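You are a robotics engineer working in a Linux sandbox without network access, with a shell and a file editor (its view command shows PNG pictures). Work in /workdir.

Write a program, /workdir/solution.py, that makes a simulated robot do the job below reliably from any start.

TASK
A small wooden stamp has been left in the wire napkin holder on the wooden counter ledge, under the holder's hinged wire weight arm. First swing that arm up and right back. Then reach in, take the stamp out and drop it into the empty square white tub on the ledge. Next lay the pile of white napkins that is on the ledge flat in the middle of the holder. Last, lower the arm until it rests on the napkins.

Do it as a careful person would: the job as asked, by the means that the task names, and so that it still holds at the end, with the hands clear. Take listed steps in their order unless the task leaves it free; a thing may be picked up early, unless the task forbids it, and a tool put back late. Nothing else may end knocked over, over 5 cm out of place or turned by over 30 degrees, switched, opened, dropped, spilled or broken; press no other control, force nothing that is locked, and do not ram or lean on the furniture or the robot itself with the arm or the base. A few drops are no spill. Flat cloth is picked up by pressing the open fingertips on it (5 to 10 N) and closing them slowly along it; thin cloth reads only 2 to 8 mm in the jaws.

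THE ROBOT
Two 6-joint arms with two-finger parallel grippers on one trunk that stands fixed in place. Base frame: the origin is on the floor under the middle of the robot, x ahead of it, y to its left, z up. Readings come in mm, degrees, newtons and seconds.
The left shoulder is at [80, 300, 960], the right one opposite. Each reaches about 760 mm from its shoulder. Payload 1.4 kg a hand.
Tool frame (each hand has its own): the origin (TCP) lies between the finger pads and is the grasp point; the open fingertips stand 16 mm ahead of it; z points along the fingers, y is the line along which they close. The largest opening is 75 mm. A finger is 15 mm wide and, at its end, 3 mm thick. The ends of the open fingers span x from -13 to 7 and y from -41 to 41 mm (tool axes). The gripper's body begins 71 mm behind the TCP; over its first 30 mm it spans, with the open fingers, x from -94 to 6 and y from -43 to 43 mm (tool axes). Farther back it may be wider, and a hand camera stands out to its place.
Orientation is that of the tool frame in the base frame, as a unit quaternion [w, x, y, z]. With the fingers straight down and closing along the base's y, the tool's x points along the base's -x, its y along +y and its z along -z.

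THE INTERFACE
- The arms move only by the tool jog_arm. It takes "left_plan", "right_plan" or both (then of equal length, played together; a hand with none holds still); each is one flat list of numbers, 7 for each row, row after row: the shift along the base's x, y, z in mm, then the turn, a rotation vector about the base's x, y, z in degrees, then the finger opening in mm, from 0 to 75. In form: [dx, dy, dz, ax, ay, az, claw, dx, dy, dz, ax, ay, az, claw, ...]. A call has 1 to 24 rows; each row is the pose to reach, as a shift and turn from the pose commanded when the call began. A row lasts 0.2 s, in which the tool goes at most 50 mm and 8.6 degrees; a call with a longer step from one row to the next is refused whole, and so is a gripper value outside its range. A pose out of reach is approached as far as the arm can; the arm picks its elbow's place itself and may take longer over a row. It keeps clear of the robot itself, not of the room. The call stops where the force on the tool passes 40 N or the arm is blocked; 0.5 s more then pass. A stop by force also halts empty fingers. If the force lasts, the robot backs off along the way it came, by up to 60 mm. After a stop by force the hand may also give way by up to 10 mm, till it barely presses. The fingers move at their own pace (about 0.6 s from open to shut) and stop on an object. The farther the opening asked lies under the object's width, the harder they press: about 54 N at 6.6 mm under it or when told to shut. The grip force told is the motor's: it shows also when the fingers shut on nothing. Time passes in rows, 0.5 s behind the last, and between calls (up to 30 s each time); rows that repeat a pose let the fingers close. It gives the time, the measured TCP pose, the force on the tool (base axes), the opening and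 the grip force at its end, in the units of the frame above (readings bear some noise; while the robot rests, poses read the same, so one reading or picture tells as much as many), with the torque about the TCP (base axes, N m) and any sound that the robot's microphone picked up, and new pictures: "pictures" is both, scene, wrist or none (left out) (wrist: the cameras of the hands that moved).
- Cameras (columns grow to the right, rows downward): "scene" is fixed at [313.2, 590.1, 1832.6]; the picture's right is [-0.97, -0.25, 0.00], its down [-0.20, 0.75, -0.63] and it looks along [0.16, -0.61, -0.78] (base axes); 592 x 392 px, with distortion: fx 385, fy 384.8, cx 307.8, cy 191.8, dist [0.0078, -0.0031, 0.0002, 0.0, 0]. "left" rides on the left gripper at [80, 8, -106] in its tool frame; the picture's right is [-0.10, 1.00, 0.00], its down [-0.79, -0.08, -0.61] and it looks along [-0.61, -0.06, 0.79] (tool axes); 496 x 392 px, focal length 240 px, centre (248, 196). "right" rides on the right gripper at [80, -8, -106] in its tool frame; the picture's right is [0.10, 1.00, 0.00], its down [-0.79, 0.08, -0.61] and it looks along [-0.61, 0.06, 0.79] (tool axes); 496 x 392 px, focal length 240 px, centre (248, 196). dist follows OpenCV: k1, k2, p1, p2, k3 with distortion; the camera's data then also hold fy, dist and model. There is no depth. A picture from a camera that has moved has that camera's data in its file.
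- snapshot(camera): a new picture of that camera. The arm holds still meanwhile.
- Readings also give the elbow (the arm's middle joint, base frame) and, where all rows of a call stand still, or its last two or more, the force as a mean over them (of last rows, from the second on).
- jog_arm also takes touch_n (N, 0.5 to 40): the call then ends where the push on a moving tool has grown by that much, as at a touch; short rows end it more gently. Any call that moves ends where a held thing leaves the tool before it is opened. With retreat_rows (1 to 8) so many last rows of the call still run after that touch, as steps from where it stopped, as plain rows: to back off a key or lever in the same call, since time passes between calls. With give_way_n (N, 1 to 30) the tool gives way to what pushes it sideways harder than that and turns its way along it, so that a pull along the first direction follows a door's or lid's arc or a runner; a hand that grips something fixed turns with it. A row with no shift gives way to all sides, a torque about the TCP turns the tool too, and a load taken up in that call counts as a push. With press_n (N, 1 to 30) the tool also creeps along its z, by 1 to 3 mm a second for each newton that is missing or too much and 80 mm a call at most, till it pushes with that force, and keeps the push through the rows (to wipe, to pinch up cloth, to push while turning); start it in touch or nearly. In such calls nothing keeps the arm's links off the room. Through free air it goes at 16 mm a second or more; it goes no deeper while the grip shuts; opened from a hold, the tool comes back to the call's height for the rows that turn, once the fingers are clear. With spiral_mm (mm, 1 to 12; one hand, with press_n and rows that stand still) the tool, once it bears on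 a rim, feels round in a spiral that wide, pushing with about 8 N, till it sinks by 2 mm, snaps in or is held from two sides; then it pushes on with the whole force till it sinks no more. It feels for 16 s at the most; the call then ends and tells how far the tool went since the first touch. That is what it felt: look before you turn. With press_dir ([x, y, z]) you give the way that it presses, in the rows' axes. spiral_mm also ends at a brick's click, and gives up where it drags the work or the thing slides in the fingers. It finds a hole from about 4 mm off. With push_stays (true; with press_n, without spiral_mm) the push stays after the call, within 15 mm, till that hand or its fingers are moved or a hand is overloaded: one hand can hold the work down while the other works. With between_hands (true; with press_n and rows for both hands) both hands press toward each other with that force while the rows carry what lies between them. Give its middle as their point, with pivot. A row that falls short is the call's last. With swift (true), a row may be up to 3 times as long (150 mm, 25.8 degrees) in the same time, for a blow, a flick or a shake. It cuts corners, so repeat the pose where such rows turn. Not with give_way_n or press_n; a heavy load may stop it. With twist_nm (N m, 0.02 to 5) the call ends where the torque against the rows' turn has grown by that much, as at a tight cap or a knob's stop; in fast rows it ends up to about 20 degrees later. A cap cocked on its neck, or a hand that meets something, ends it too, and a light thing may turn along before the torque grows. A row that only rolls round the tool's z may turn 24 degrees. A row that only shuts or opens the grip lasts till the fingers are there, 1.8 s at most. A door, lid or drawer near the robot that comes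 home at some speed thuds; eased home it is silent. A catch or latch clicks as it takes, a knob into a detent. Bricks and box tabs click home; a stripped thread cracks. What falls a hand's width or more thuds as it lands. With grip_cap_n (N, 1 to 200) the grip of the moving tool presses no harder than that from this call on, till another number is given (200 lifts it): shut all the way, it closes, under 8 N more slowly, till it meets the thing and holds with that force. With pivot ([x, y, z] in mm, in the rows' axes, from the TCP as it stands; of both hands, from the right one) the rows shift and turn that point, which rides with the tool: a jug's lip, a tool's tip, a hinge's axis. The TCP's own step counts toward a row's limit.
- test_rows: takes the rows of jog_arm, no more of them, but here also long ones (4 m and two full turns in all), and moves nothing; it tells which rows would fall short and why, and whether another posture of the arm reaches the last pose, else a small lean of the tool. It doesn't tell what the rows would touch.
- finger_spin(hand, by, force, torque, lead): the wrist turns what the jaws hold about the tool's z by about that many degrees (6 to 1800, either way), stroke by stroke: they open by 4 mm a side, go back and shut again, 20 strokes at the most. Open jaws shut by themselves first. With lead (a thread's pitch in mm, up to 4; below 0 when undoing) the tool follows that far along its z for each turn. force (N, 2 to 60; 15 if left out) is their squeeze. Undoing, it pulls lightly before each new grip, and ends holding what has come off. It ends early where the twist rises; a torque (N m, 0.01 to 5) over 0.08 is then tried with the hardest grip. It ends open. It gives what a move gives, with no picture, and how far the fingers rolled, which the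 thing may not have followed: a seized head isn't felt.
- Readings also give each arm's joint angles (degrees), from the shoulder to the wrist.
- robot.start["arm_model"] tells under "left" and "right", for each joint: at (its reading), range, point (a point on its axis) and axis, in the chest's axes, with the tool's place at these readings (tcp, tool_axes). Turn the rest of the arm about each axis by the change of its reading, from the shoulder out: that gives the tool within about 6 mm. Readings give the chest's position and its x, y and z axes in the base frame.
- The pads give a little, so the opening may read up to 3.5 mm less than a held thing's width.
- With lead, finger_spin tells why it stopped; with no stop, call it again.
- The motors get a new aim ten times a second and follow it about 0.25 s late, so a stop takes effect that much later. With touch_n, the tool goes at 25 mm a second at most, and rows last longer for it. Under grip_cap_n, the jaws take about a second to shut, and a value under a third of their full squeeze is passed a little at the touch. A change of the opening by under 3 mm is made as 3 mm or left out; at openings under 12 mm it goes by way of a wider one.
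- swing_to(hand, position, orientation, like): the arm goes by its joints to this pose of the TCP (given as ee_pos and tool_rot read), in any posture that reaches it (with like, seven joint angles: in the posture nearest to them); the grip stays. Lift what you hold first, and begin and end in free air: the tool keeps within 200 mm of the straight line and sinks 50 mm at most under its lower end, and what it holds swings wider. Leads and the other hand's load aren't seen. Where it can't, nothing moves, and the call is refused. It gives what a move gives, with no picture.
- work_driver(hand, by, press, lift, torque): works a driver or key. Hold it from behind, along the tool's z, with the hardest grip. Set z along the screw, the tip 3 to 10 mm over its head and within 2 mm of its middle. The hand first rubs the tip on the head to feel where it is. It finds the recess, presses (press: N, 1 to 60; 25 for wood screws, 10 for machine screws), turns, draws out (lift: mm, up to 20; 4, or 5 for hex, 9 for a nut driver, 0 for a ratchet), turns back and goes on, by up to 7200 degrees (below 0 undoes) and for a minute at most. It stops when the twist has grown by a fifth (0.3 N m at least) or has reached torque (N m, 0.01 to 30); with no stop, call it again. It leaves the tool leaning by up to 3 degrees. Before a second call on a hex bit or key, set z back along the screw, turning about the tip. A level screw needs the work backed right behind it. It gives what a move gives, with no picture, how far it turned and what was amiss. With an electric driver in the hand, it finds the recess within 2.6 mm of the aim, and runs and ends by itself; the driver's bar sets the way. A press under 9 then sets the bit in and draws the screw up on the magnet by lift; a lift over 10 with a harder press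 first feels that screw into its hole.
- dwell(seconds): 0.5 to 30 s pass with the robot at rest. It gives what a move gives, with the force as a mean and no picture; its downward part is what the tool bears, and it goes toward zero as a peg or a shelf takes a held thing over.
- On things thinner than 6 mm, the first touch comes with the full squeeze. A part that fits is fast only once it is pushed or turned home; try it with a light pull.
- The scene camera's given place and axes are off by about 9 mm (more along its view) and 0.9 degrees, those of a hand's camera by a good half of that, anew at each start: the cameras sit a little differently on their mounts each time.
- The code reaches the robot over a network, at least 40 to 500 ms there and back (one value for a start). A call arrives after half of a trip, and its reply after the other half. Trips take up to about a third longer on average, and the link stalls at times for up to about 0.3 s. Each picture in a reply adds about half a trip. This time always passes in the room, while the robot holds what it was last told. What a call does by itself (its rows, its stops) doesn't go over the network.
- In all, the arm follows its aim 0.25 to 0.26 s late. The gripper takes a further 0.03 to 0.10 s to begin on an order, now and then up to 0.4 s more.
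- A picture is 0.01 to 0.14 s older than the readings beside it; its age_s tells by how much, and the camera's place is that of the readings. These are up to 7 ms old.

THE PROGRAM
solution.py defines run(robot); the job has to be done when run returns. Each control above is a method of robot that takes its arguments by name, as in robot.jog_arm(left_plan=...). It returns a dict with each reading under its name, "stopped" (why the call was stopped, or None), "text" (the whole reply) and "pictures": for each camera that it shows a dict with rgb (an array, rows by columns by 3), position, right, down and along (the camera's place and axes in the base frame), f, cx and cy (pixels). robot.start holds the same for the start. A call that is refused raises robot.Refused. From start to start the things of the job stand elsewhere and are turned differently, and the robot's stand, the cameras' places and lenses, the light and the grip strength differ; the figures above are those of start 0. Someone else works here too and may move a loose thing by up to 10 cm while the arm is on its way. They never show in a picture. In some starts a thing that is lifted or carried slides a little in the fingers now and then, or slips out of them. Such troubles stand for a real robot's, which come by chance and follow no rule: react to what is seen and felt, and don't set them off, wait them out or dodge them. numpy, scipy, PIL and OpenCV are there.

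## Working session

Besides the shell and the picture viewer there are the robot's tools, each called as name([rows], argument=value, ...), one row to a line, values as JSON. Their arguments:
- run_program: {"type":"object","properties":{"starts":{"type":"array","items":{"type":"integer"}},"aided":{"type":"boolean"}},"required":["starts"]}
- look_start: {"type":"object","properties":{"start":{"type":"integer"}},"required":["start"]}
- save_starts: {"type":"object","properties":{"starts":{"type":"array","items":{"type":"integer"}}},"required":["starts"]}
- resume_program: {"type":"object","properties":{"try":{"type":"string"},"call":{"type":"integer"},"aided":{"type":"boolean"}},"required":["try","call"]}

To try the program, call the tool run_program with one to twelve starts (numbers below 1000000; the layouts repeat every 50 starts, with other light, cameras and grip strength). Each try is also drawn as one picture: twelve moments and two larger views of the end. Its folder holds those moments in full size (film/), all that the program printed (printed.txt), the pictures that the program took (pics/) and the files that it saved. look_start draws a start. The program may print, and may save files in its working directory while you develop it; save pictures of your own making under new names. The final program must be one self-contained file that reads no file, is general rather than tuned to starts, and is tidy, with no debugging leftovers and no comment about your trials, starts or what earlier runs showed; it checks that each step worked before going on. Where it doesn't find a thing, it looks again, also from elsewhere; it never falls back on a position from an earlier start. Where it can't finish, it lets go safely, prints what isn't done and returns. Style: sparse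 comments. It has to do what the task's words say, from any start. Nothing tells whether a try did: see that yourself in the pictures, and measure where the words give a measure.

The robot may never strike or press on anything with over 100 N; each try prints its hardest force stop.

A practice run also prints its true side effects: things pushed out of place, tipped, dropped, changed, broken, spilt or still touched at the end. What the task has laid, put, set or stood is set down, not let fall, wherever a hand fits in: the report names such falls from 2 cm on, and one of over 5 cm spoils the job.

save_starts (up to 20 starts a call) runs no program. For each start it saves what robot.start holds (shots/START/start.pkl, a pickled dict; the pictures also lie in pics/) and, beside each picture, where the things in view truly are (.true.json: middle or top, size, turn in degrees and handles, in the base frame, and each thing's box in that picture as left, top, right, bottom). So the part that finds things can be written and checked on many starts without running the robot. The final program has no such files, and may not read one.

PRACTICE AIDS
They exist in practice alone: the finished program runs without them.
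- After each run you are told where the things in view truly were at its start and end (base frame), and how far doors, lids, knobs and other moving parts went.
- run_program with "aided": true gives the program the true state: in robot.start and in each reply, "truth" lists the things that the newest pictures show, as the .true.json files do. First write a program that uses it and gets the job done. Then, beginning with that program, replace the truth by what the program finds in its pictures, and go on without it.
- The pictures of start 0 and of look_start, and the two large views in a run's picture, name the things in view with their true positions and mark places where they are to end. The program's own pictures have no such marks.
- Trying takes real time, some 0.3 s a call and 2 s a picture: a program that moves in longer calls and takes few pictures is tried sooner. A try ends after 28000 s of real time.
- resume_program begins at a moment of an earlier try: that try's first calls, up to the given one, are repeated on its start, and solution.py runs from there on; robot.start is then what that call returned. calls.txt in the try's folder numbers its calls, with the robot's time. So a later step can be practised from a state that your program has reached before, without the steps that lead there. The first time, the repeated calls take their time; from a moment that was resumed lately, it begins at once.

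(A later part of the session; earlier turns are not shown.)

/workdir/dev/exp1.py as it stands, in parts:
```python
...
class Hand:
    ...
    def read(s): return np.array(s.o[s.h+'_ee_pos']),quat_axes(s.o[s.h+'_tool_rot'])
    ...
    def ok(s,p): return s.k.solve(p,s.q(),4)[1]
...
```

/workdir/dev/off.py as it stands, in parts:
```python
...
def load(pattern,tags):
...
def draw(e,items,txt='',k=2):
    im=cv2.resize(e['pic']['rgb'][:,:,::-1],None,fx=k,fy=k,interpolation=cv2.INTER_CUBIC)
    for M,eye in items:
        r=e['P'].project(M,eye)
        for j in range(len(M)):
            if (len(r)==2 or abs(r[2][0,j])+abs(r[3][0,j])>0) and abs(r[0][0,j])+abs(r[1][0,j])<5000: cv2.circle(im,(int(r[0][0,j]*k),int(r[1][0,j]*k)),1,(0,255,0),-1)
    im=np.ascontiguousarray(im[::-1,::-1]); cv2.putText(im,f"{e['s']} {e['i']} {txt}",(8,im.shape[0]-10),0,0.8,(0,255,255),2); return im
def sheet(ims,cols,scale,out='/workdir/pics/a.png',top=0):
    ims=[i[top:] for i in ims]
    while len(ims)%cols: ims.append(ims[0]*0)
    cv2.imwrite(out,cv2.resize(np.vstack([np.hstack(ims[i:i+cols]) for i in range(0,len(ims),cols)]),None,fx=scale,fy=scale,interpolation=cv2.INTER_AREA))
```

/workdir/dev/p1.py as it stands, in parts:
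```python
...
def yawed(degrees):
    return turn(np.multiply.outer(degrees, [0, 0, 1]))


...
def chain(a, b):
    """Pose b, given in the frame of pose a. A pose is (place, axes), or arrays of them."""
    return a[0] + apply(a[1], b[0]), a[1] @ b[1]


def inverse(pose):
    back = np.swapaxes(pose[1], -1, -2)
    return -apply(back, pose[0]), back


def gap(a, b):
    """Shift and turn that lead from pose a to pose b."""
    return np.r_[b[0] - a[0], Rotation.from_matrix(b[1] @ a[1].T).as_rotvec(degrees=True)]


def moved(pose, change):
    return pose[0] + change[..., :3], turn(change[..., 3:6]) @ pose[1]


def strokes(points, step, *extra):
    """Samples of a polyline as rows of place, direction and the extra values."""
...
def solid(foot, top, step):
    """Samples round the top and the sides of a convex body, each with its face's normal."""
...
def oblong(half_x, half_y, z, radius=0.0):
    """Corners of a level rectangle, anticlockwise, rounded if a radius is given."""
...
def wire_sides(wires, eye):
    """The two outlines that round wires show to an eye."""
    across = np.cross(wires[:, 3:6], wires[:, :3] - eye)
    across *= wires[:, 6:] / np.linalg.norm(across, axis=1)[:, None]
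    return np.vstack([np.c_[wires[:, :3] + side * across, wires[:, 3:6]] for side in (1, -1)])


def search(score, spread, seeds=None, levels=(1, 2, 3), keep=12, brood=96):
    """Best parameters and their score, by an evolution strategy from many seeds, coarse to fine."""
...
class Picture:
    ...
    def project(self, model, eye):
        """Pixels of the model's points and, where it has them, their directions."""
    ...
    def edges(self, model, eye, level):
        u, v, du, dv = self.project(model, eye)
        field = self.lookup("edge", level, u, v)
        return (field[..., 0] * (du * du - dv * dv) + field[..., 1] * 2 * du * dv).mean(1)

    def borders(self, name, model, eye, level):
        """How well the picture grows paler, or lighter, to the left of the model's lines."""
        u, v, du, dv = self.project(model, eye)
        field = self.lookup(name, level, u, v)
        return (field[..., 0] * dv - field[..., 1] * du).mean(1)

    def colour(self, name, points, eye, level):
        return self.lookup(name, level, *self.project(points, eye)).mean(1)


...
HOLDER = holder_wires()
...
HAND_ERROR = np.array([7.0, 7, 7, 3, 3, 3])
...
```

View /workdir/pics/a.png

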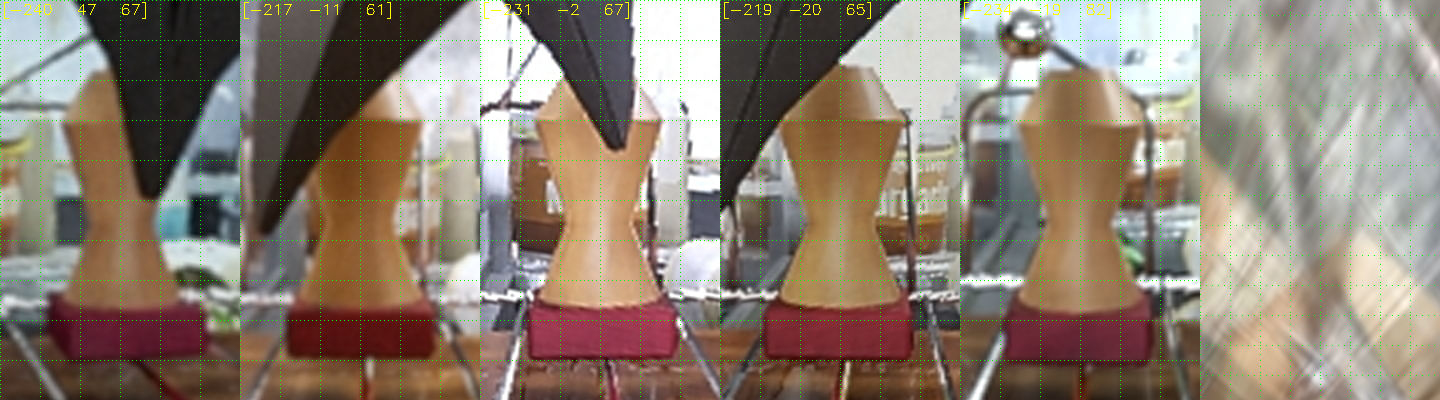

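View /workdir/pics/b.png

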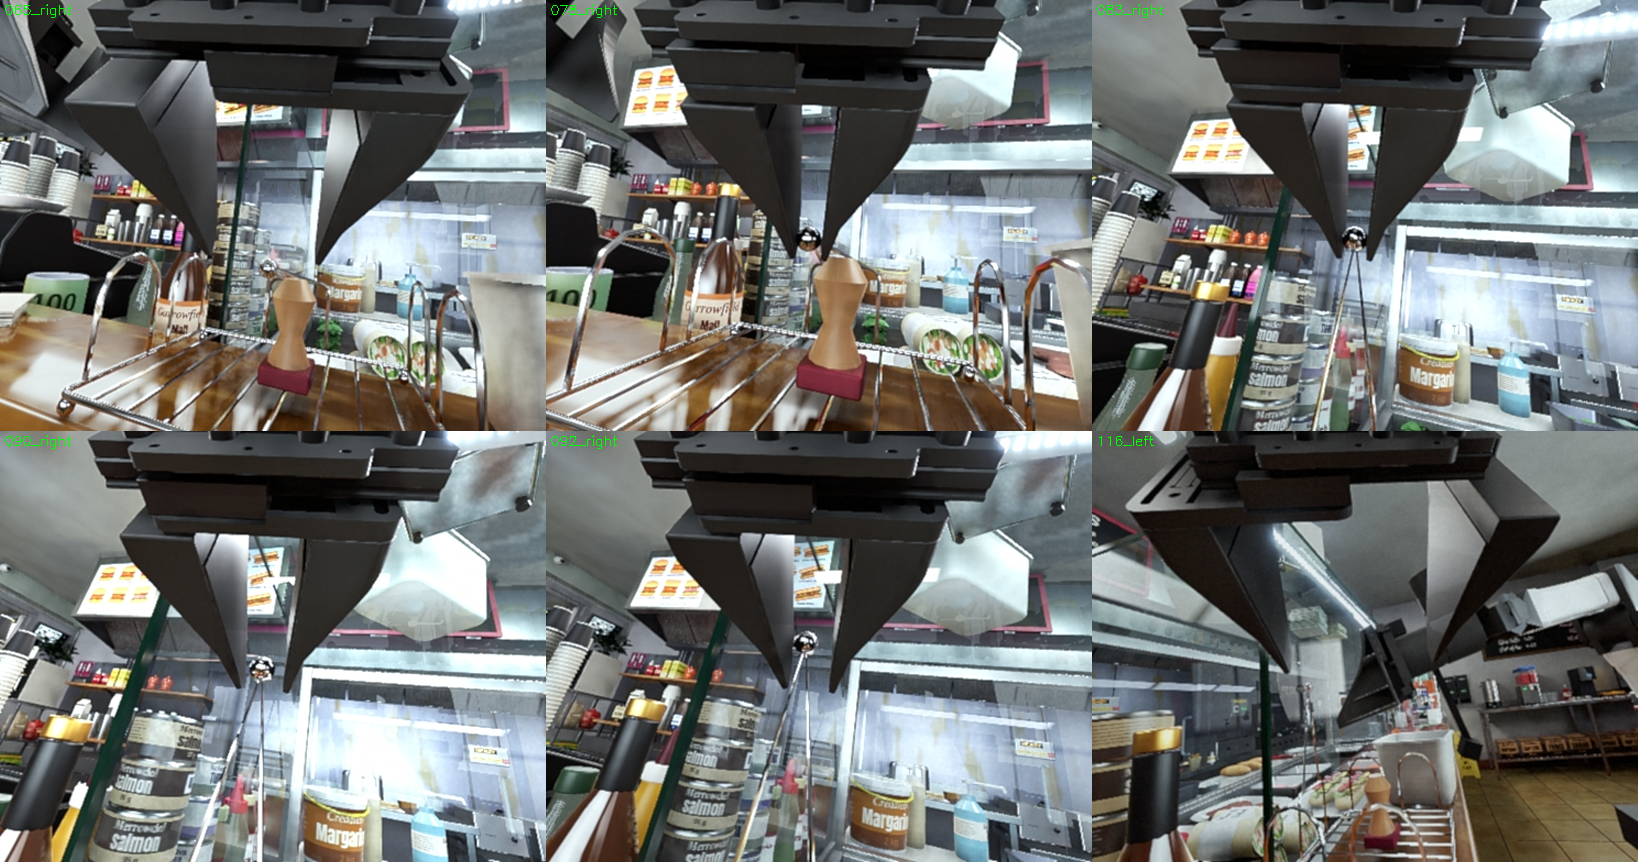

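```bash
cd /workdir && cat > dev/p2.py <<'E'


def ring(corners, step):
    return strokes([*corners, corners[0]], step)


LEDGE_LINE = strokes([(0, 260, 0), (0, -260, 0)], 13)
LEDGE_EDGES = [("paler", 80, 0), ("paler", -80, -10), ("lighter", -80, -30)]
PILE = solid(oblong(50, 52.5, 0), oblong(50, 52.5, 16), 7)
PILE_TOP = np.array([[x, y, 16] for x in np.linspace(-42, 42, 5) for y in np.linspace(-44, 44, 5)])
TUB = solid(oblong(44, 49, 1, 10), oblong(55, 60, 100, 12), 16)
TUB_RIM, TUB_MOUTH = ring(oblong(55, 60, 100, 15), 10), ring(oblong(49, 54, 100, 11), 10)
TUB_WALL = np.vstack([oblong(38, 42, z, 10) for z in (15, 45, 80)])


def match_holder(picture, eye, level):
    return 2.5 * picture.edges(wire_sides(HOLDER, eye[0].mean(0)), eye, level)


def match_pile(picture, eye, level):
    return (1.5 * picture.edges(PILE, eye, level) + 1.5 * picture.borders("paler", PILE, eye, level)
            + 0.1 * picture.colour("white", PILE_TOP, eye, level))


def match_tub(picture, eye, level):
    return (picture.edges(TUB, eye, level) + 2 * picture.borders("paler", TUB, eye, level)
            + 0.4 * picture.edges(TUB_RIM, eye, level) - 0.6 * picture.borders("lighter", TUB_MOUTH, eye, level)
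            + 0.15 * picture.colour("white", TUB_WALL, eye, level))


def standing(spot, height=0.0):
    """Pose of an upright thing from its spot: x, y and yaw."""
    spot = np.asarray(spot, float)
    return spot * [1, 1, 0] + [0, 0, height], yawed(spot[..., 2])


def scatter(middle, half, count):
    return middle + np.random.default_rng(1).uniform(-1, 1, (count, len(half))) * half


class View:
    """A hand camera's picture with the hand's pose in the ledge frame, which the fits correct."""

    def __init__(self, picture, pose, mount):
        self.picture, self.pose, self.mount = picture, pose, mount

    def eye(self, errors=np.zeros((1, 6))):
        return chain(moved(self.pose, errors), self.mount)

    def match_ledge(self, eye, level):
        y = self.pose[0][1]
        return sum(self.picture.borders(name, LEDGE_LINE + [x, y, z, 0, 0, 0], eye, level) for name, x, z in LEDGE_EDGES) / 4

    def fit_ledge(self, doubt):
        def score(errors, level):
            return self.match_ledge(self.eye(errors), level) - 0.003 * ((errors / doubt) ** 2).sum(1)
        return search(score, doubt)

    def fit(self, match, guess, span, doubt=HAND_ERROR):
        """Spot of a thing on the ledge, the hand's pose that goes with it, and how well the thing matches."""
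        def thing(x, eye, level):
            return match(self.picture, chain(inverse(standing(x[:, 6:])), eye), level)

        def score(x, level):
            eye = self.eye(x)
            return thing(x, eye, level) + self.match_ledge(eye, level) - 0.002 * ((x[:, :6] / doubt) ** 2).sum(1)

        errors = self.fit_ledge(doubt)[0]
        wide = scatter(np.r_[errors, guess], [2, 0, 2, 0, 0, 0, *span], 8000)
        near = scatter(np.r_[np.zeros(6), guess], [*HAND_ERROR, 3, 3, 3], 2000)
        spread = [6, 3, 6, 1.5, 1.5, 1.5, 9, 9, 6]
        best, _ = max((search(score, spread, seeds, keep=keep) for seeds, keep in ((wide, 12), (near, 4))), key=lambda fit: fit[1])
        return best[6:], moved(self.pose, best), float(thing(best[None], self.eye(best[None]), 3)[0])
E
cat >> dev/off.py <<'E'
exec(open('/workdir/dev/p2.py').read())
def tspot(e,n):
    p,R=thing(e,n); return np.array([p[0],p[1],np.degrees(np.arctan2(R[1,0],R[0,0]))])
E
cat > dev/c5.py <<'E'
from off import *
from multiprocessing import Pool
cv2.setNumThreads(1)
def one(i):
    e,n,match,guess,span,doubt,pose=J[i]
    t=time.time(); sp,ps,v=View(e['P'],pose,e['mt']).fit(match,guess,span,doubt); d=sp-tspot(e,n); d[2]=(d[2]+45)%90-45
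    g=gap(e['pose'],ps); d[1]-=g[1]; return d,g,v,time.time()-t
J=[]
for e in load('010_*',('in','holder','side','pile','pile2','pile3','tub','tub2','tub3')):
    t=e['tag']; L=e['cam']=='left'
    if t=='in': J.append((e,'wire napkin holder',match_holder,[0,0,0],[8,200,3],np.array([35,7,10,3,3,5.]),(e['read'][0]-[560,0,955],e['read'][1])))
    if t=='holder': J.append((e,'wire napkin holder',match_holder,[0,50,0],[15,100,8],HAND_ERROR,e['pose']))
    if L and t in('side','pile','pile2','pile3'): J.append((e,'napkin pile',match_pile,[-10,300,0],[60,170,90],HAND_ERROR,e['pose']))
    if not L and t in('side','tub','tub2','tub3'): J.append((e,'plastic tub',match_tub,[0,-300,0],[50,170,90],HAND_ERROR,e['pose']))
with Pool(2) as p: R=p.map(one,range(len(J)))
G={}
for j,r in zip(J,R): G.setdefault((j[1],j[0]['tag']),[]).append((j[0],*r))
for k,v in G.items():
    d=np.array([a[1] for a in v]); ok=(np.abs(d)<[10,20,6]).all(1); s=np.array([a[3] for a in v])
    print(k,ok.sum(),len(v),'mean',d[ok].mean(0),'sd',d[ok].std(0),'score',(np.percentile(s[ok],[0,50,100])*100).round(),'t %.1f'%np.mean([a[4] for a in v]))
    for a,o in zip(v,ok):
        if not o: print('    ',a[0]['s'],a[0]['i'],a[1],a[2],round(a[3],2))
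E
export OMP_NUM_THREADS=1 OPENBLAS_NUM_THREADS=1; time python dev/c5.py
```

```text
('wire napkin holder', 'in') 21 24 mean [ 1.3 -1.5 -0.3] sd [2.4 5.6 0.8] score [27. 45. 72.] t 0.5
     1 1 [  -6.9 -161.8    9.7] [-4.7 89.2  1.6 -2.1  0.9 -2. ] 0.19
     10 0 [ 14.4 -60.9   3.4] [ -7.3 -43.4   1.8  -4.3   4.1  -6.1] 0.32
     5 1 [ -13.5 -125.6    2.6] [-9.2 18.6 12.8 -5.6  0.8  2.9] 0.25
('wire napkin holder', 'holder') 24 24 mean [ 0.8 -1.  -0.1] sd [0.6 4.7 0.6] score [57. 70. 88.] t 0.5
('napkin pile', 'side') 10 12 mean [-2.  -8.5 -0.3] sd [3.4 5.  1.4] score [67. 82. 90.] t 0.5
     40 3 [-13.7  -7.6   0.8] [ 1.8  1.7 -2.6 -2.   0.9 -0.3] 0.84
     7 3 [-14.2  -9.7   0.8] [0.7 2.4 3.6 1.5 3.4 1. ] 0.71
('plastic tub', 'side') 12 12 mean [-2.4 -4.3 -1. ] sd [1.3 3.4 1.3] score [55. 65. 86.] t 0.6
('napkin pile', 'pile') 10 12 mean [-2.8 -2.1  0.5] sd [3.5 4.6 1.2] score [58. 76. 83.] t 0.5
     40 6 [-12.4  -1.6  -1.1] [-0.2  0.  -1.2 -1.8  1.1  0.1] 0.8
     5 6 [-13.6 -31.3  -1.3] [-5.   2.6 -0.3  0.8  3.  -0.6] 0.69
('napkin pile', 'pile2') 11 12 mean [-3.1 -2.   0.3] sd [4.2 6.2 0.9] score [74. 91. 96.] t 0.5
     40 7 [-12.5  -0.6  -3. ] [ 2.4  0.1 -4.8 -2.3  0.6 -0.9] 0.8
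('napkin pile', 'pile3') 6 12 mean [-0.3 -2.3  0.5] sd [4.  8.5 2.4] score [74. 79. 89.] t 0.5
     10 8 [  77.6 -255.6    5.5] [-3.5 -1.9 -0.7  1.2 -5.6 -4.1] 0.86
     12 8 [15.3 16.  -6.7] [-15.8  -2.7   0.3  -1.6   1.1   5.1] 0.67
     21 8 [-43.9 -10.    1.7] [-10.4  -3.1   9.3   0.5   2.4  -1.6] 0.76
     4 8 [-50.1 -18.6 -28.9] [-6.4  9.2 -7.1 -1.5 -6.3 -4. ] 0.7
     40 8 [ 14.4 -32.5   3.8] [-36.8   7.2  18.8  -5.1   4.2  -6.7] 0.87
     8 8 [  9.7 -37.  -36.4] [-13.6   4.   -8.4  -1.5  -6.8  -3. ] 0.71
('plastic tub', 'tub') 12 12 mean [-0.6  0.1  0.1] sd [4.2 3.4 0.8] score [64. 75. 92.] t 0.6
('plastic tub', 'tub2') 11 12 mean [-0.9 -3.  -0. ] sd [3.8 2.8 0.9] score [62. 69. 80.] t 0.7
     8 10 [21.3 50.1 41. ] [-15.9   1.    3.3   0.    0.4  -4.6] 0.55
('plastic tub', 'tub3') 12 12 mean [-2.5 -5.3 -0.4] sd [2.9 3.4 0.9] score [73. 82. 92.] t 0.6
real	0m41.805s
user	1m18.248s
sys	0m2.759s
```

```bash
cd /workdir && cat > dev/c6.py <<'E'
from off import *
ims=[]
for e in load('010_*',('side','pile','pile2','pile3')):
    if (e['s'],e['i']) not in((40,3),(40,6),(40,7),(7,3),(5,6),(10,8)): continue
    V=View(e['P'],e['pose'],e['mt']); sp,ps,v=V.fit(match_pile,[-10,300,0],[60,170,90]); eye=chain(ps,e['mt'])
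    print(e['s'],sp,tspot(e,'napkin pile'))
    ims.append(draw(e,[(PILE,chain(inverse(standing(sp)),eye))]+[(LEDGE_LINE+[x,ps[0][1],z,0,0,0],eye) for _,x,z in LEDGE_EDGES]))
sheet(ims,2,.85,top=250)
E
python dev/c6.py
```

```text
10 [70.6 98.9 21.5] [ -6.9 356.4 -74. ]
40 [-43.4 322.3  17.5] [ -29.7  328.2 -163.3]
40 [-42.1 326.6  15.5] [ -29.7  328.2 -163.3]
40 [-42.2 327.6  13.7] [ -29.7  328.2 -163.3]
5 [-13.9 263.1  50.3] [  -0.3  291.9 -128.4]
7 [-13.  285.2  23.3] [   1.2  292.4 -157.5]
```

View /workdir/pics/a.png

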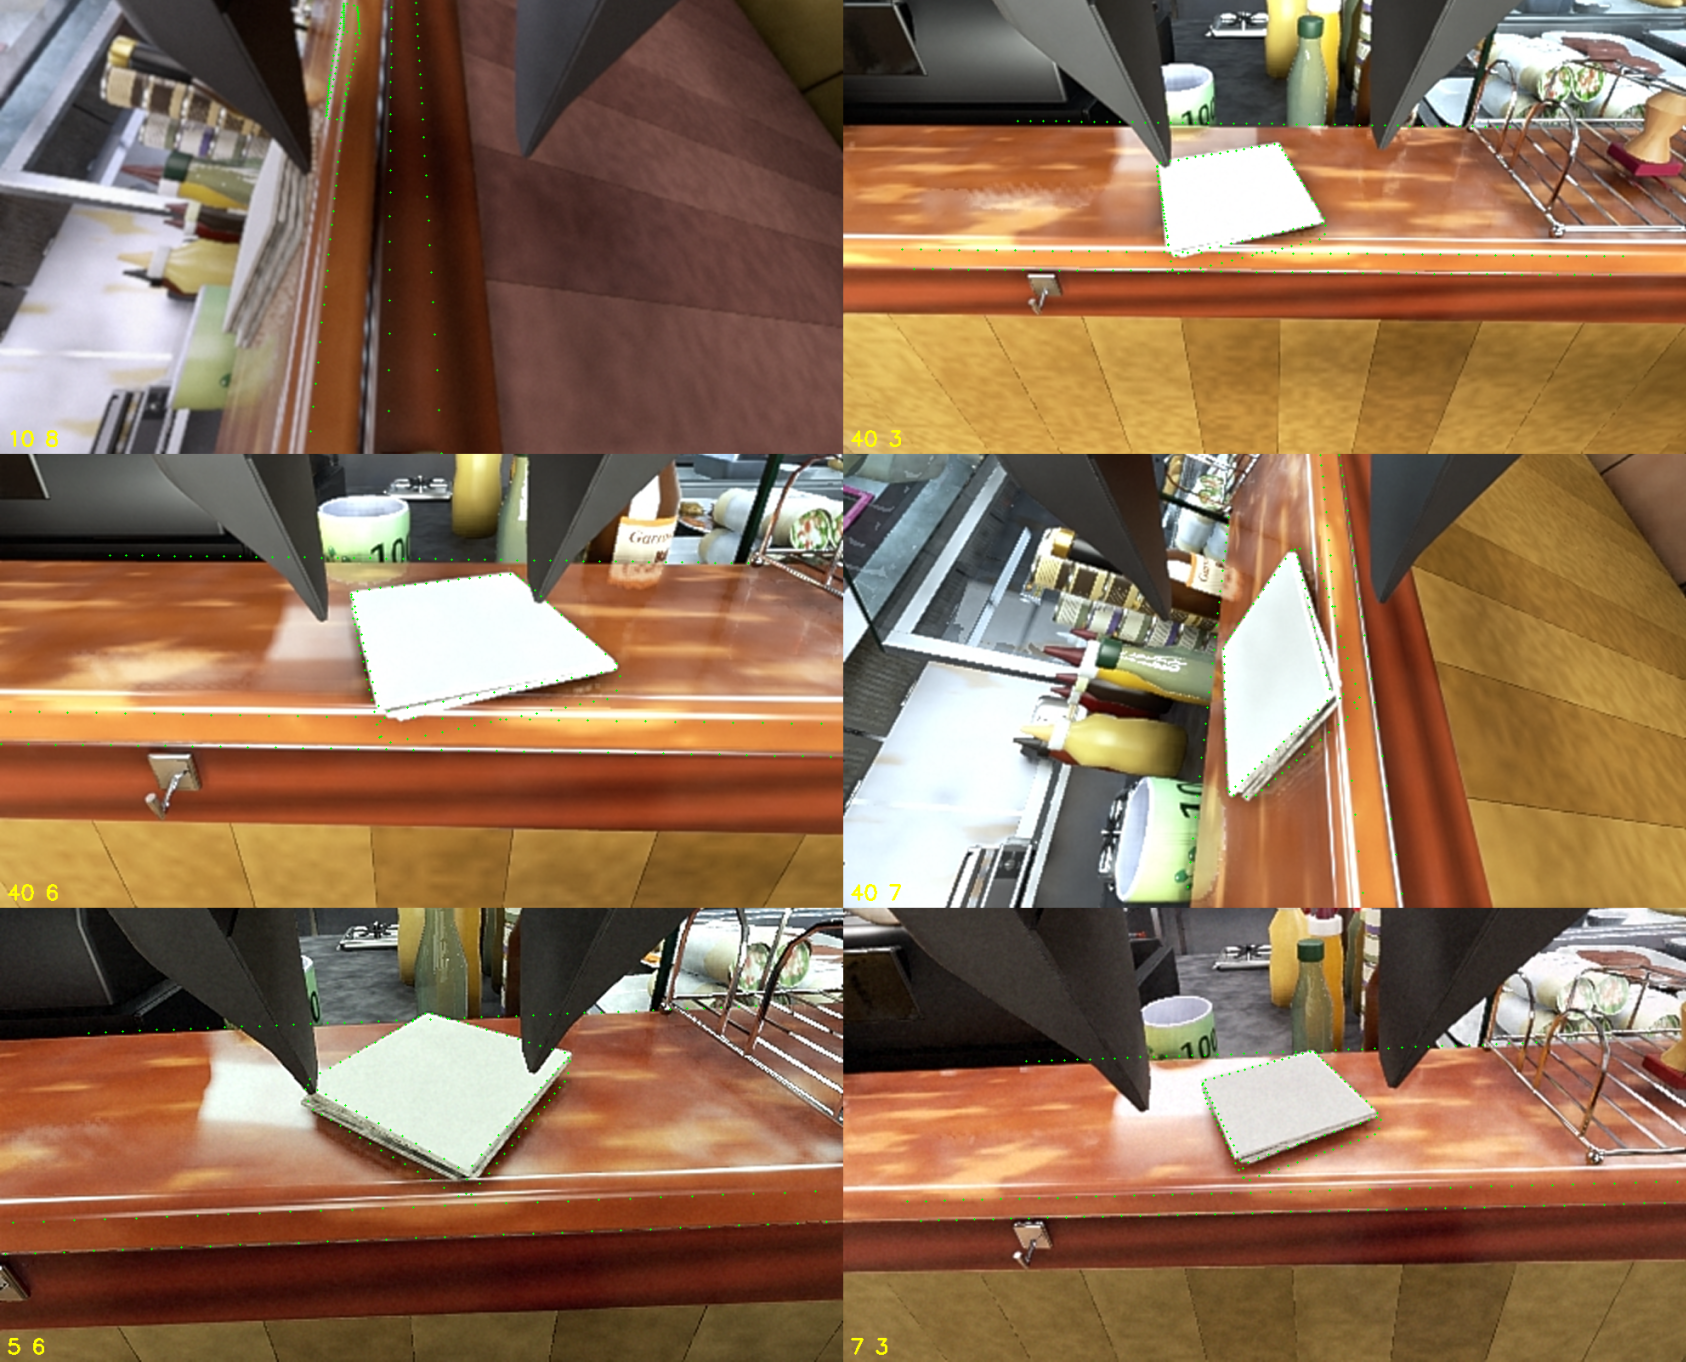

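```bash
cd /workdir && python - <<'E'
import json,collections
C=collections.Counter()
for s in range(50):
    for x in json.load(open(f'shots/{s}/pics/000_scene.true.json'))['things']:
        if x['name'] in('napkin pile','plastic tub','loyalty stamp','wire napkin holder'): C[x['name'],tuple(x['size'])]+=1
print(C)
E
cat > dev/c7.py <<'E'
from off import *
ims=[]
for e in load('010_*',('pile3','pile')):
    c=thing(e,'napkin pile')[0]+[-10,0,8]; u,v=e['P'].project(c[None],chain(e['pose'],e['mt']))
    if e['tag']=='pile3': im=np.rot90(cv2.getRectSubPix(e['pic']['rgb'][:,:,::-1].copy(),(80,200),(float(u[0,0]),float(v[0,0]))))
    else: im=cv2.getRectSubPix(e['pic']['rgb'][:,:,::-1].copy(),(200,110),(float(u[0,0]),float(v[0,0])))[::-1,::-1]
    im=cv2.resize(np.ascontiguousarray(im),None,fx=2,fy=2,interpolation=cv2.INTER_CUBIC); cv2.putText(im,str(e['s']),(2,20),0,.7,(0,255,0),2); ims.append(im)
sheet([np.vstack(ims[i:i+2]) for i in range(0,24,2)],4,1)
E
python dev/c7.py
```

```text
Counter({('loyalty stamp', (34.0, 34.0, 68.0)): 50, ('plastic tub', (110.0, 120.0, 100.0)): 50, ('napkin pile', (100.0, 105.0, 16.0)): 50, ('wire napkin holder', (155.0, 204.0, 90.0)): 50})
```

View /workdir/pics/a.png

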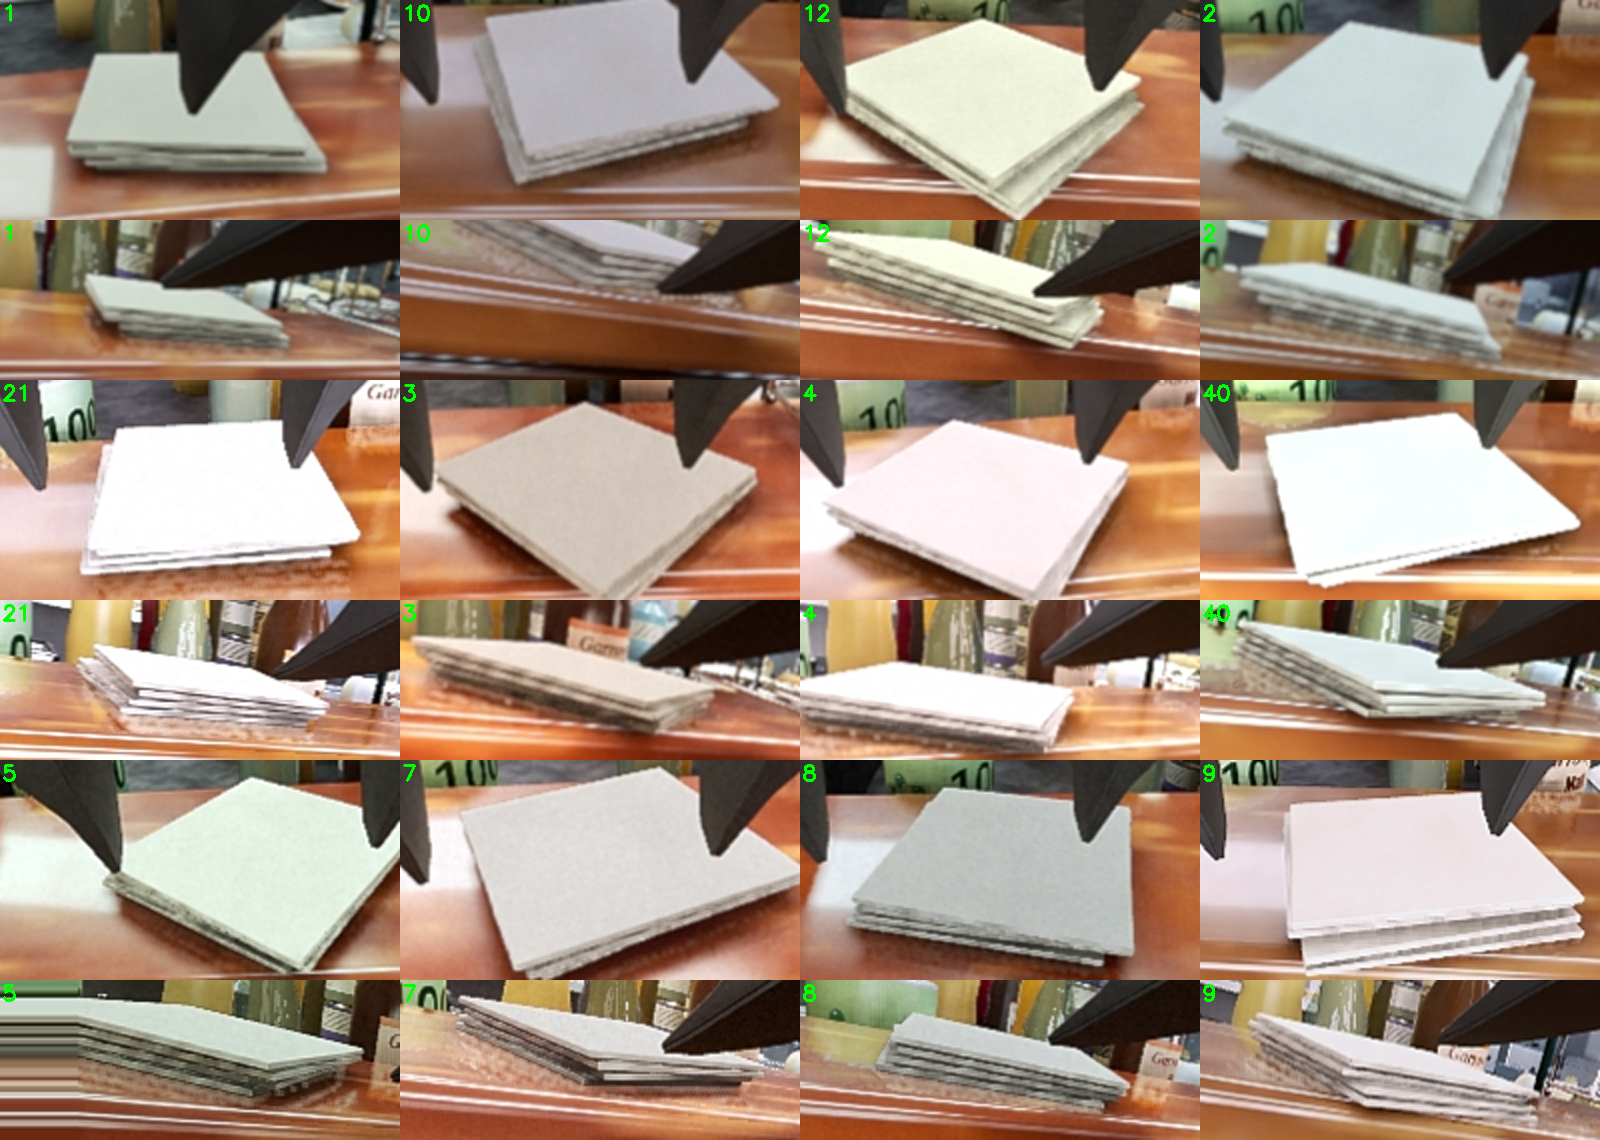

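```bash
cd /workdir && cat > dev/c8.py <<'E'
from off import *
D=[e for e in load('010_*',('side','pile','pile2','pile3','holder','in')) if e['cam']=='left']
def slab(m,i): return np.array([m[2+3*i],m[3+3*i],12-4*i]),yawed(m[4+3*i])
m=np.array([46,46.]+[0,0,0]*4)
for e in D: e['T']=thing(e,'napkin pile'); e['V']=View(e['P'],e['pose'],e['mt'])
res=[]
for e in D:
    if e['tag'] not in('side','pile2'): continue
    best=None
    for a in(44,45,46,47,48):
        M=ring(oblong(a,a,16),6)
        def f(x,l):
            eye=e['V'].eye(x); E=chain(inverse(chain(e['T'],standing(x[:,6:]))),eye)
            return .5*e['P'].edges(M,E,l)+.3*e['P'].borders('paler',M,E,l)+match_holder(e['P'],eye,l)+e['V'].match_ledge(eye,l)-0.001*((x[:,:6]/HAND_ERROR)**2).sum(1)
        x,v=search(f,[*HAND_ERROR,5,5,3],keep=6)
        if best is None or v>best[0]: best=v,a,x
    print(e['s'],e['tag'],round(tspot(e,'napkin pile')[2]),best[1],best[2][6:],round(best[0],2),best[2][:6])
E
time python dev/c8.py
```

```text
1 side 78 48 [ 5.1  4.7 -1.2] 1.22 [ 3.2  6.2 -1.7  3.1 -1.1 -2.5]
1 pile2 78 48 [ 9.7  7.7 -0.8] 0.85 [-1.1 -2.3  3.6  2.9 -1.9  0.1]
10 side -74 48 [ 7.5 -9.3 -1.3] 1.22 [  2.7   8.9 -12.5  -0.7   4.8  -2.1]
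10 pile2 -74 48 [ -1.5 -10.1  -0.2] 0.7 [ 13.5   2.9 -22.8  -0.8   4.7  -2.4]
12 side 46 48 [2.4 9.1 1.6] 1.31 [ 0.9  3.1 -4.3 -2.5  0.8  1.2]
12 pile2 46 48 [-6.6 -5.6 -1.3] 0.74 [  3.3 -13.7  -7.1  -3.9   1.4  -1. ]
2 side 66 48 [ 3.7 -4.9 -0.5] 1.21 [-1.1  1.9 -3.9 -0.4 -1.4  1.4]
2 pile2 66 46 [-18.8  16.3 -10.2] 1.0 [ 12.9   5.7  -5.3 -11.3   2.8 -10.1]
21 side -90 48 [ 9.2 -3.3 -1.2] 1.42 [ 1.6  1.  -5.8  0.8 -0.6 -1.6]
21 pile2 -90 48 [ 2.4 -3.7 -1.7] 0.94 [ 0.9  3.5 -2.8  1.  -1.4 -0.9]
3 side 133 48 [10.  -2.  -0.4] 1.42 [ 1.1  1.9 -4.  -0.1 -0.2 -0.3]
3 pile2 133 48 [12.3  5.4 -0.7] 1.09 [ 5.7 -3.1 -7.  -0.7 -1.  -0.7]
4 side 141 48 [ 9.2 13.6  1.2] 1.62 [ 1.8  2.7  2.7  0.7 -1.3 -6.1]
4 pile2 141 48 [20.   2.5 -0.3] 0.89 [11.  -0.3 -4.4  1.7 -2.7 -7. ]
40 side -163 45 [ 6.4  7.4 -0.4] 1.32 [ 0.2  0.6 -4.4 -1.4  0.2  0.3]
40 pile2 -163 48 [11.9 -0.1 -0.6] 0.91 [ 7.1 27.4 -7.7 -8.2  1.5 -7.5]
5 side -128 48 [10.5 -1.  -0.7] 1.43 [  0.8   1.3 -10.1   0.5   1.7  -1. ]
5 pile2 -128 47 [ 8.  -7.1 -0.2] 0.87 [  6.3  19.  -11.6  -0.7   1.   -3.1]
7 side -158 48 [11.9  1.7 -0.2] 1.26 [ 0.9  3.8 -4.4  1.8  1.9  1.4]
7 pile2 -158 47 [18.6 14.4 -2.4] 0.89 [-6.3  1.8  4.9 -5.5  3.3 -5.8]
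8 side -105 48 [11.7 -1.8 -0.3] 1.36 [ 1.5  3.3 -3.7 -0.7  0.4 -0.7]
8 pile2 -105 44 [ 29.2 -16.  -10.8] 0.74 [-31.4  17.   11.8 -10.3  -3.3 -12.8]
9 side 12 44 [14.2 -9.8 -0.7] 1.32 [-6.4 -1.8  2.3  0.2 -2.   4.5]
9 pile2 12 48 [ 2.2 -4.1  0.1] 0.97 [-1.7  4.2 -0.2 -3.9 -1.6  1.6]
real	0m30.556s
user	0m31.245s
sys	0m0.664s
```

```bash
cd /workdir && cat > dev/c9.py <<'E'
from off import *
D=[e for e in load('010_*',('side','pile','pile2')) if e['cam']=='left']
for e in D: e['T']=inverse(thing(e,'napkin pile')); e['V']=View(e['P'],e['pose'],e['mt'])
def loop(o): return np.vstack([strokes([o[i-1],o[i]],np.linalg.norm(o[i]-o[i-1])/15) for i in range(4)])
def mk(m): return loop(oblong(m[0],m[1],16)@yawed(m[4]).T+[m[2],m[3],0])
def st(e,M,E,l): return .5*e['P'].edges(M,E,l)+.2*e['P'].borders('paler',M,E,l)+.2*e['P'].borders('lighter',M,E,l)
m=np.array([49,51,7,0,-.5])
for it in range(5):
    M=mk(m)
    for e in D:
        def f(x,l):
            eye=e['V'].eye(x); return st(e,M,chain(e['T'],eye),l)+(match_holder(e['P'],eye,l) if e['tag']=='side' else 0)+e['V'].match_ledge(eye,l)-0.001*((x/HAND_ERROR)**2).sum(1)
        e['x'],e['v']=search(f,HAND_ERROR,keep=4); e['eye']=chain(e['T'],e['V'].eye(e['x'][None]))
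    def g(m):
        M=mk(m); return np.mean([st(e,M,e['eye'],2)[0] for e in D])
    for j in [*range(len(m))]*2:
        m=max([m+d*np.eye(len(m))[j] for d in(-2,-1,-.5,-.2,0,.2,.5,1,2)],key=g)
    print(m,g(m),np.mean([e['v'] for e in D]))
pickle.dump([(e['s'],e['i'],e['eye']) for e in D],open('dev/pile_eyes.pkl','wb'))
ims=[]
for e in D:
    if e['tag']!='pile2': continue
    im=draw(e,[(mk(m),e['eye']),(loop(oblong(50,52.5,0)),e['eye'])],k=3); u,v=e['P'].project(np.array([[0,0,8.]]),e['eye'])
    im=np.ascontiguousarray(np.rot90(cv2.getRectSubPix(im,(300,540),(float(3*(496-u[0,0])),float(3*(392-v[0,0])))),3)); cv2.putText(im,f"{e['s']} {tspot(e,'napkin pile')[2]:.0f}",(2,20),0,.7,(0,255,0),2); ims.append(im)
sheet(ims,3,1)
E
time python dev/c9.py
```

```text
[49.5 51.8  7.2  0.2 -0.7] 0.37973535 0.91345002218268
[50.  52.5  7.2  0.2 -0.7] 0.3924055 0.9367020782649982
[50.4 53.   7.2  0.  -0.7] 0.39981616 0.9555501954365783
[50.6 53.3  7.4 -0.2 -0.7] 0.40921968 0.9654599193747606
[50.8 53.5  7.4 -0.4 -0.7] 0.4124983 0.9711965824752671
real	0m29.942s
user	0m29.897s
sys	0m0.724s
```

View /workdir/pics/a.png

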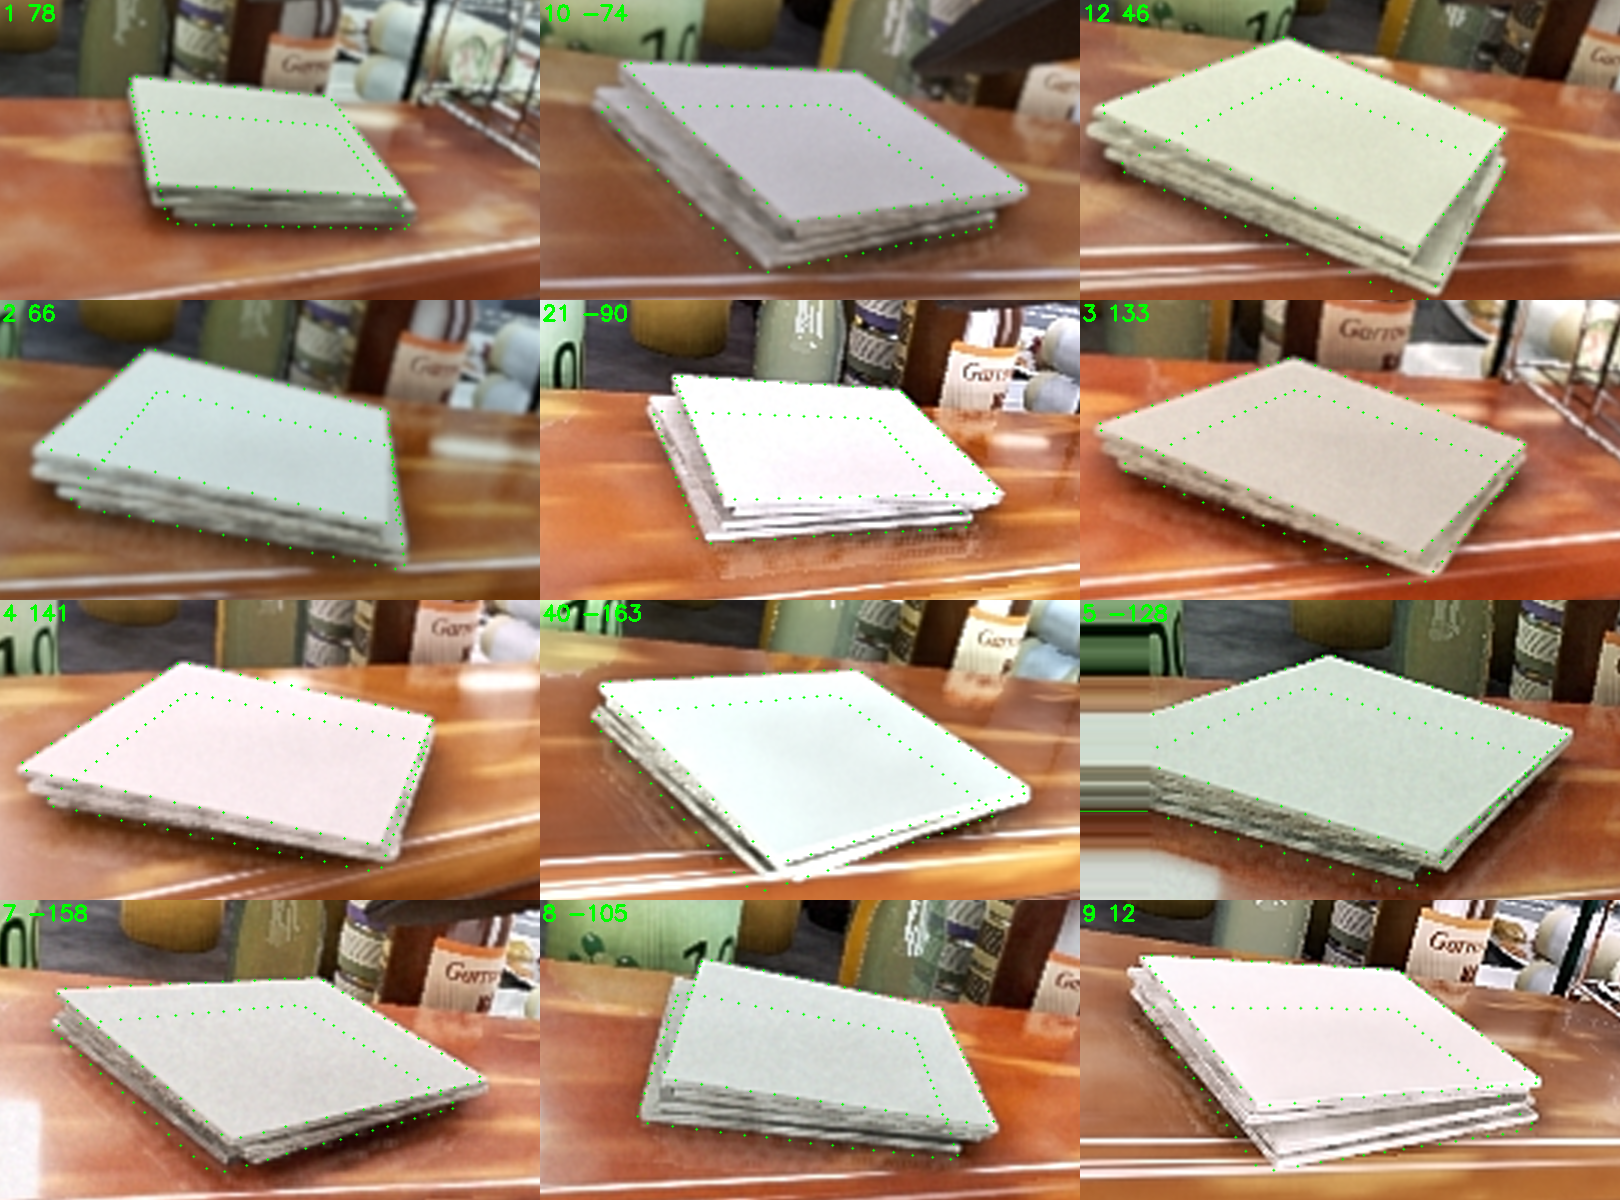

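```bash
cd /workdir && cat > dev/c10.py <<'E'
from off import *
D=[e for e in load('010_*',('side','pile','pile2')) if e['cam']=='left']
E={(s,i):y for s,i,y in pickle.load(open('dev/pile_eyes.pkl','rb'))}
top=oblong(50.5,53,16)@yawed(-.7).T+[7.4,-.3,0]
def mk(m):
    foot=oblong(50+m[4],52.5+m[5],m[3])@yawed(m[2]).T+[m[0],m[1],0]; r=[]
    for i in range(4):
        n=np.cross(foot[i]-foot[i-1],top[i]+top[i-1]-foot[i]-foot[i-1]); r.append(strokes([foot[i-1],foot[i]],np.linalg.norm(foot[i]-foot[i-1])/15,*n/np.linalg.norm(n)))
    return np.vstack(r)
def g(m):
    M=mk(m); return np.mean([e['P'].borders('paler',M,E[e['s'],e['i']],2)[0] for e in D])
m=np.zeros(6)
for it in range(3):
    for j in [*range(6)]*2: m=max([m+d*np.eye(len(m))[j] for d in(-3,-2,-1,-.5,-.2,0,.2,.5,1,2,3)],key=g)
    print(m,g(m))
E
python dev/c10.py
```

```text
[ 0.   0.3  2.   0.8  0.7 -0.3] 0.24916428
[ 0.   0.3  2.   1.2  0.9 -0.3] 0.2507107
[ 0.   0.3  2.   1.2  0.9 -0.3] 0.2507107
```

```bash
cd /workdir && python - <<'E'
s=open('dev/p2.py').read()
s=s.replace("PILE = solid(oblong(50, 52.5, 0), oblong(50, 52.5, 16), 7)","""PILE_FOOT, PILE_COVER = oblong(50.5, 52.5, 1) @ yawed(2).T, oblong(50.5, 53, 16) @ yawed(-0.7).T + [7.4, 0, 0]
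PILE, PILE_RIM = solid(PILE_FOOT, PILE_COVER, 8), ring(PILE_COVER, 6)""")
s=s.replace('''    return (1.5 * picture.edges(PILE, eye, level) + 1.5 * picture.borders("paler", PILE, eye, level)
            + 0.1 * picture.colour("white", PILE_TOP, eye, level))''','''    return (0.5 * picture.edges(PILE_RIM, eye, level) + 0.15 * picture.borders("lighter", PILE_RIM, eye, level)
            + 2 * picture.borders("paler", PILE, eye, level) + 0.15 * picture.colour("white", PILE_TOP, eye, level))''')
s=s.replace('''        best, _ = max((search(score, spread, seeds, keep=keep) for seeds, keep in ((wide, 12), (near, 4))), key=lambda fit: fit[1])
''','''        fits = [search(score, spread, wide), search(score, spread, near, keep=4)]
        rough = max(fits, key=lambda fit: fit[1])[0]
        for quarter in range(round(span[2] / 45)):
            seeds = scatter(rough + 90 * quarter * np.eye(9)[8], [2, 0, 2, 0, 0, 0, 12, 12, 3], 600)
            fits.append(search(score, spread, seeds, keep=2))
        best = max(fits, key=lambda fit: fit[1])[0]
''')
open('dev/p2.py','w').write(s)
s=open('dev/c5.py').read()
s=s.replace("[60,170,90]","[60,170,180]").replace("d[2]=(d[2]+45)%90-45","k=360 if n[0]=='n' else 90; d[2]=(d[2]+k/2)%k-k/2").replace("('side','pile','pile2','pile3'))","('side','pile','pile2'))").replace("t in('side','pile','pile2','pile3')","t in('side','pile','pile2')")
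s=s.replace("with Pool","J=[j for j in J if j[1][0] in sys.argv[1]]\nwith Pool")
open('dev/c5.py','w').write(s)
E
export OMP_NUM_THREADS=1 OPENBLAS_NUM_THREADS=1; time python dev/c5.py n
```

```text
('napkin pile', 'side') 11 12 mean [-1.5 -6.3 -0.3] sd [1.3 2.5 0.6] score [ 78.  86. 101.] t 0.9
     9 3 [ 1.8  1.7 91.1] [-1.2 -8.2 -7.   1.4 -2.9  5.7] 0.91
('napkin pile', 'pile') 10 12 mean [-1.8 -0.2 -0.1] sd [1.5 1.9 0.3] score [73. 87. 91.] t 0.9
     5 6 [ -9.2 -30.2   0.8] [-4.6  3.4 -2.6 -0.3  2.1 -1.6] 0.82
     9 6 [ 1.8 -8.3 91.2] [ 0.4 -7.  -3.  -0.9 -1.7  3.6] 0.77
('napkin pile', 'pile2') 12 12 mean [-1.6 -2.5  0.3] sd [1.8 2.5 0.6] score [ 90. 102. 108.] t 0.9
real	0m17.855s
user	0m31.120s
sys	0m0.672s
```

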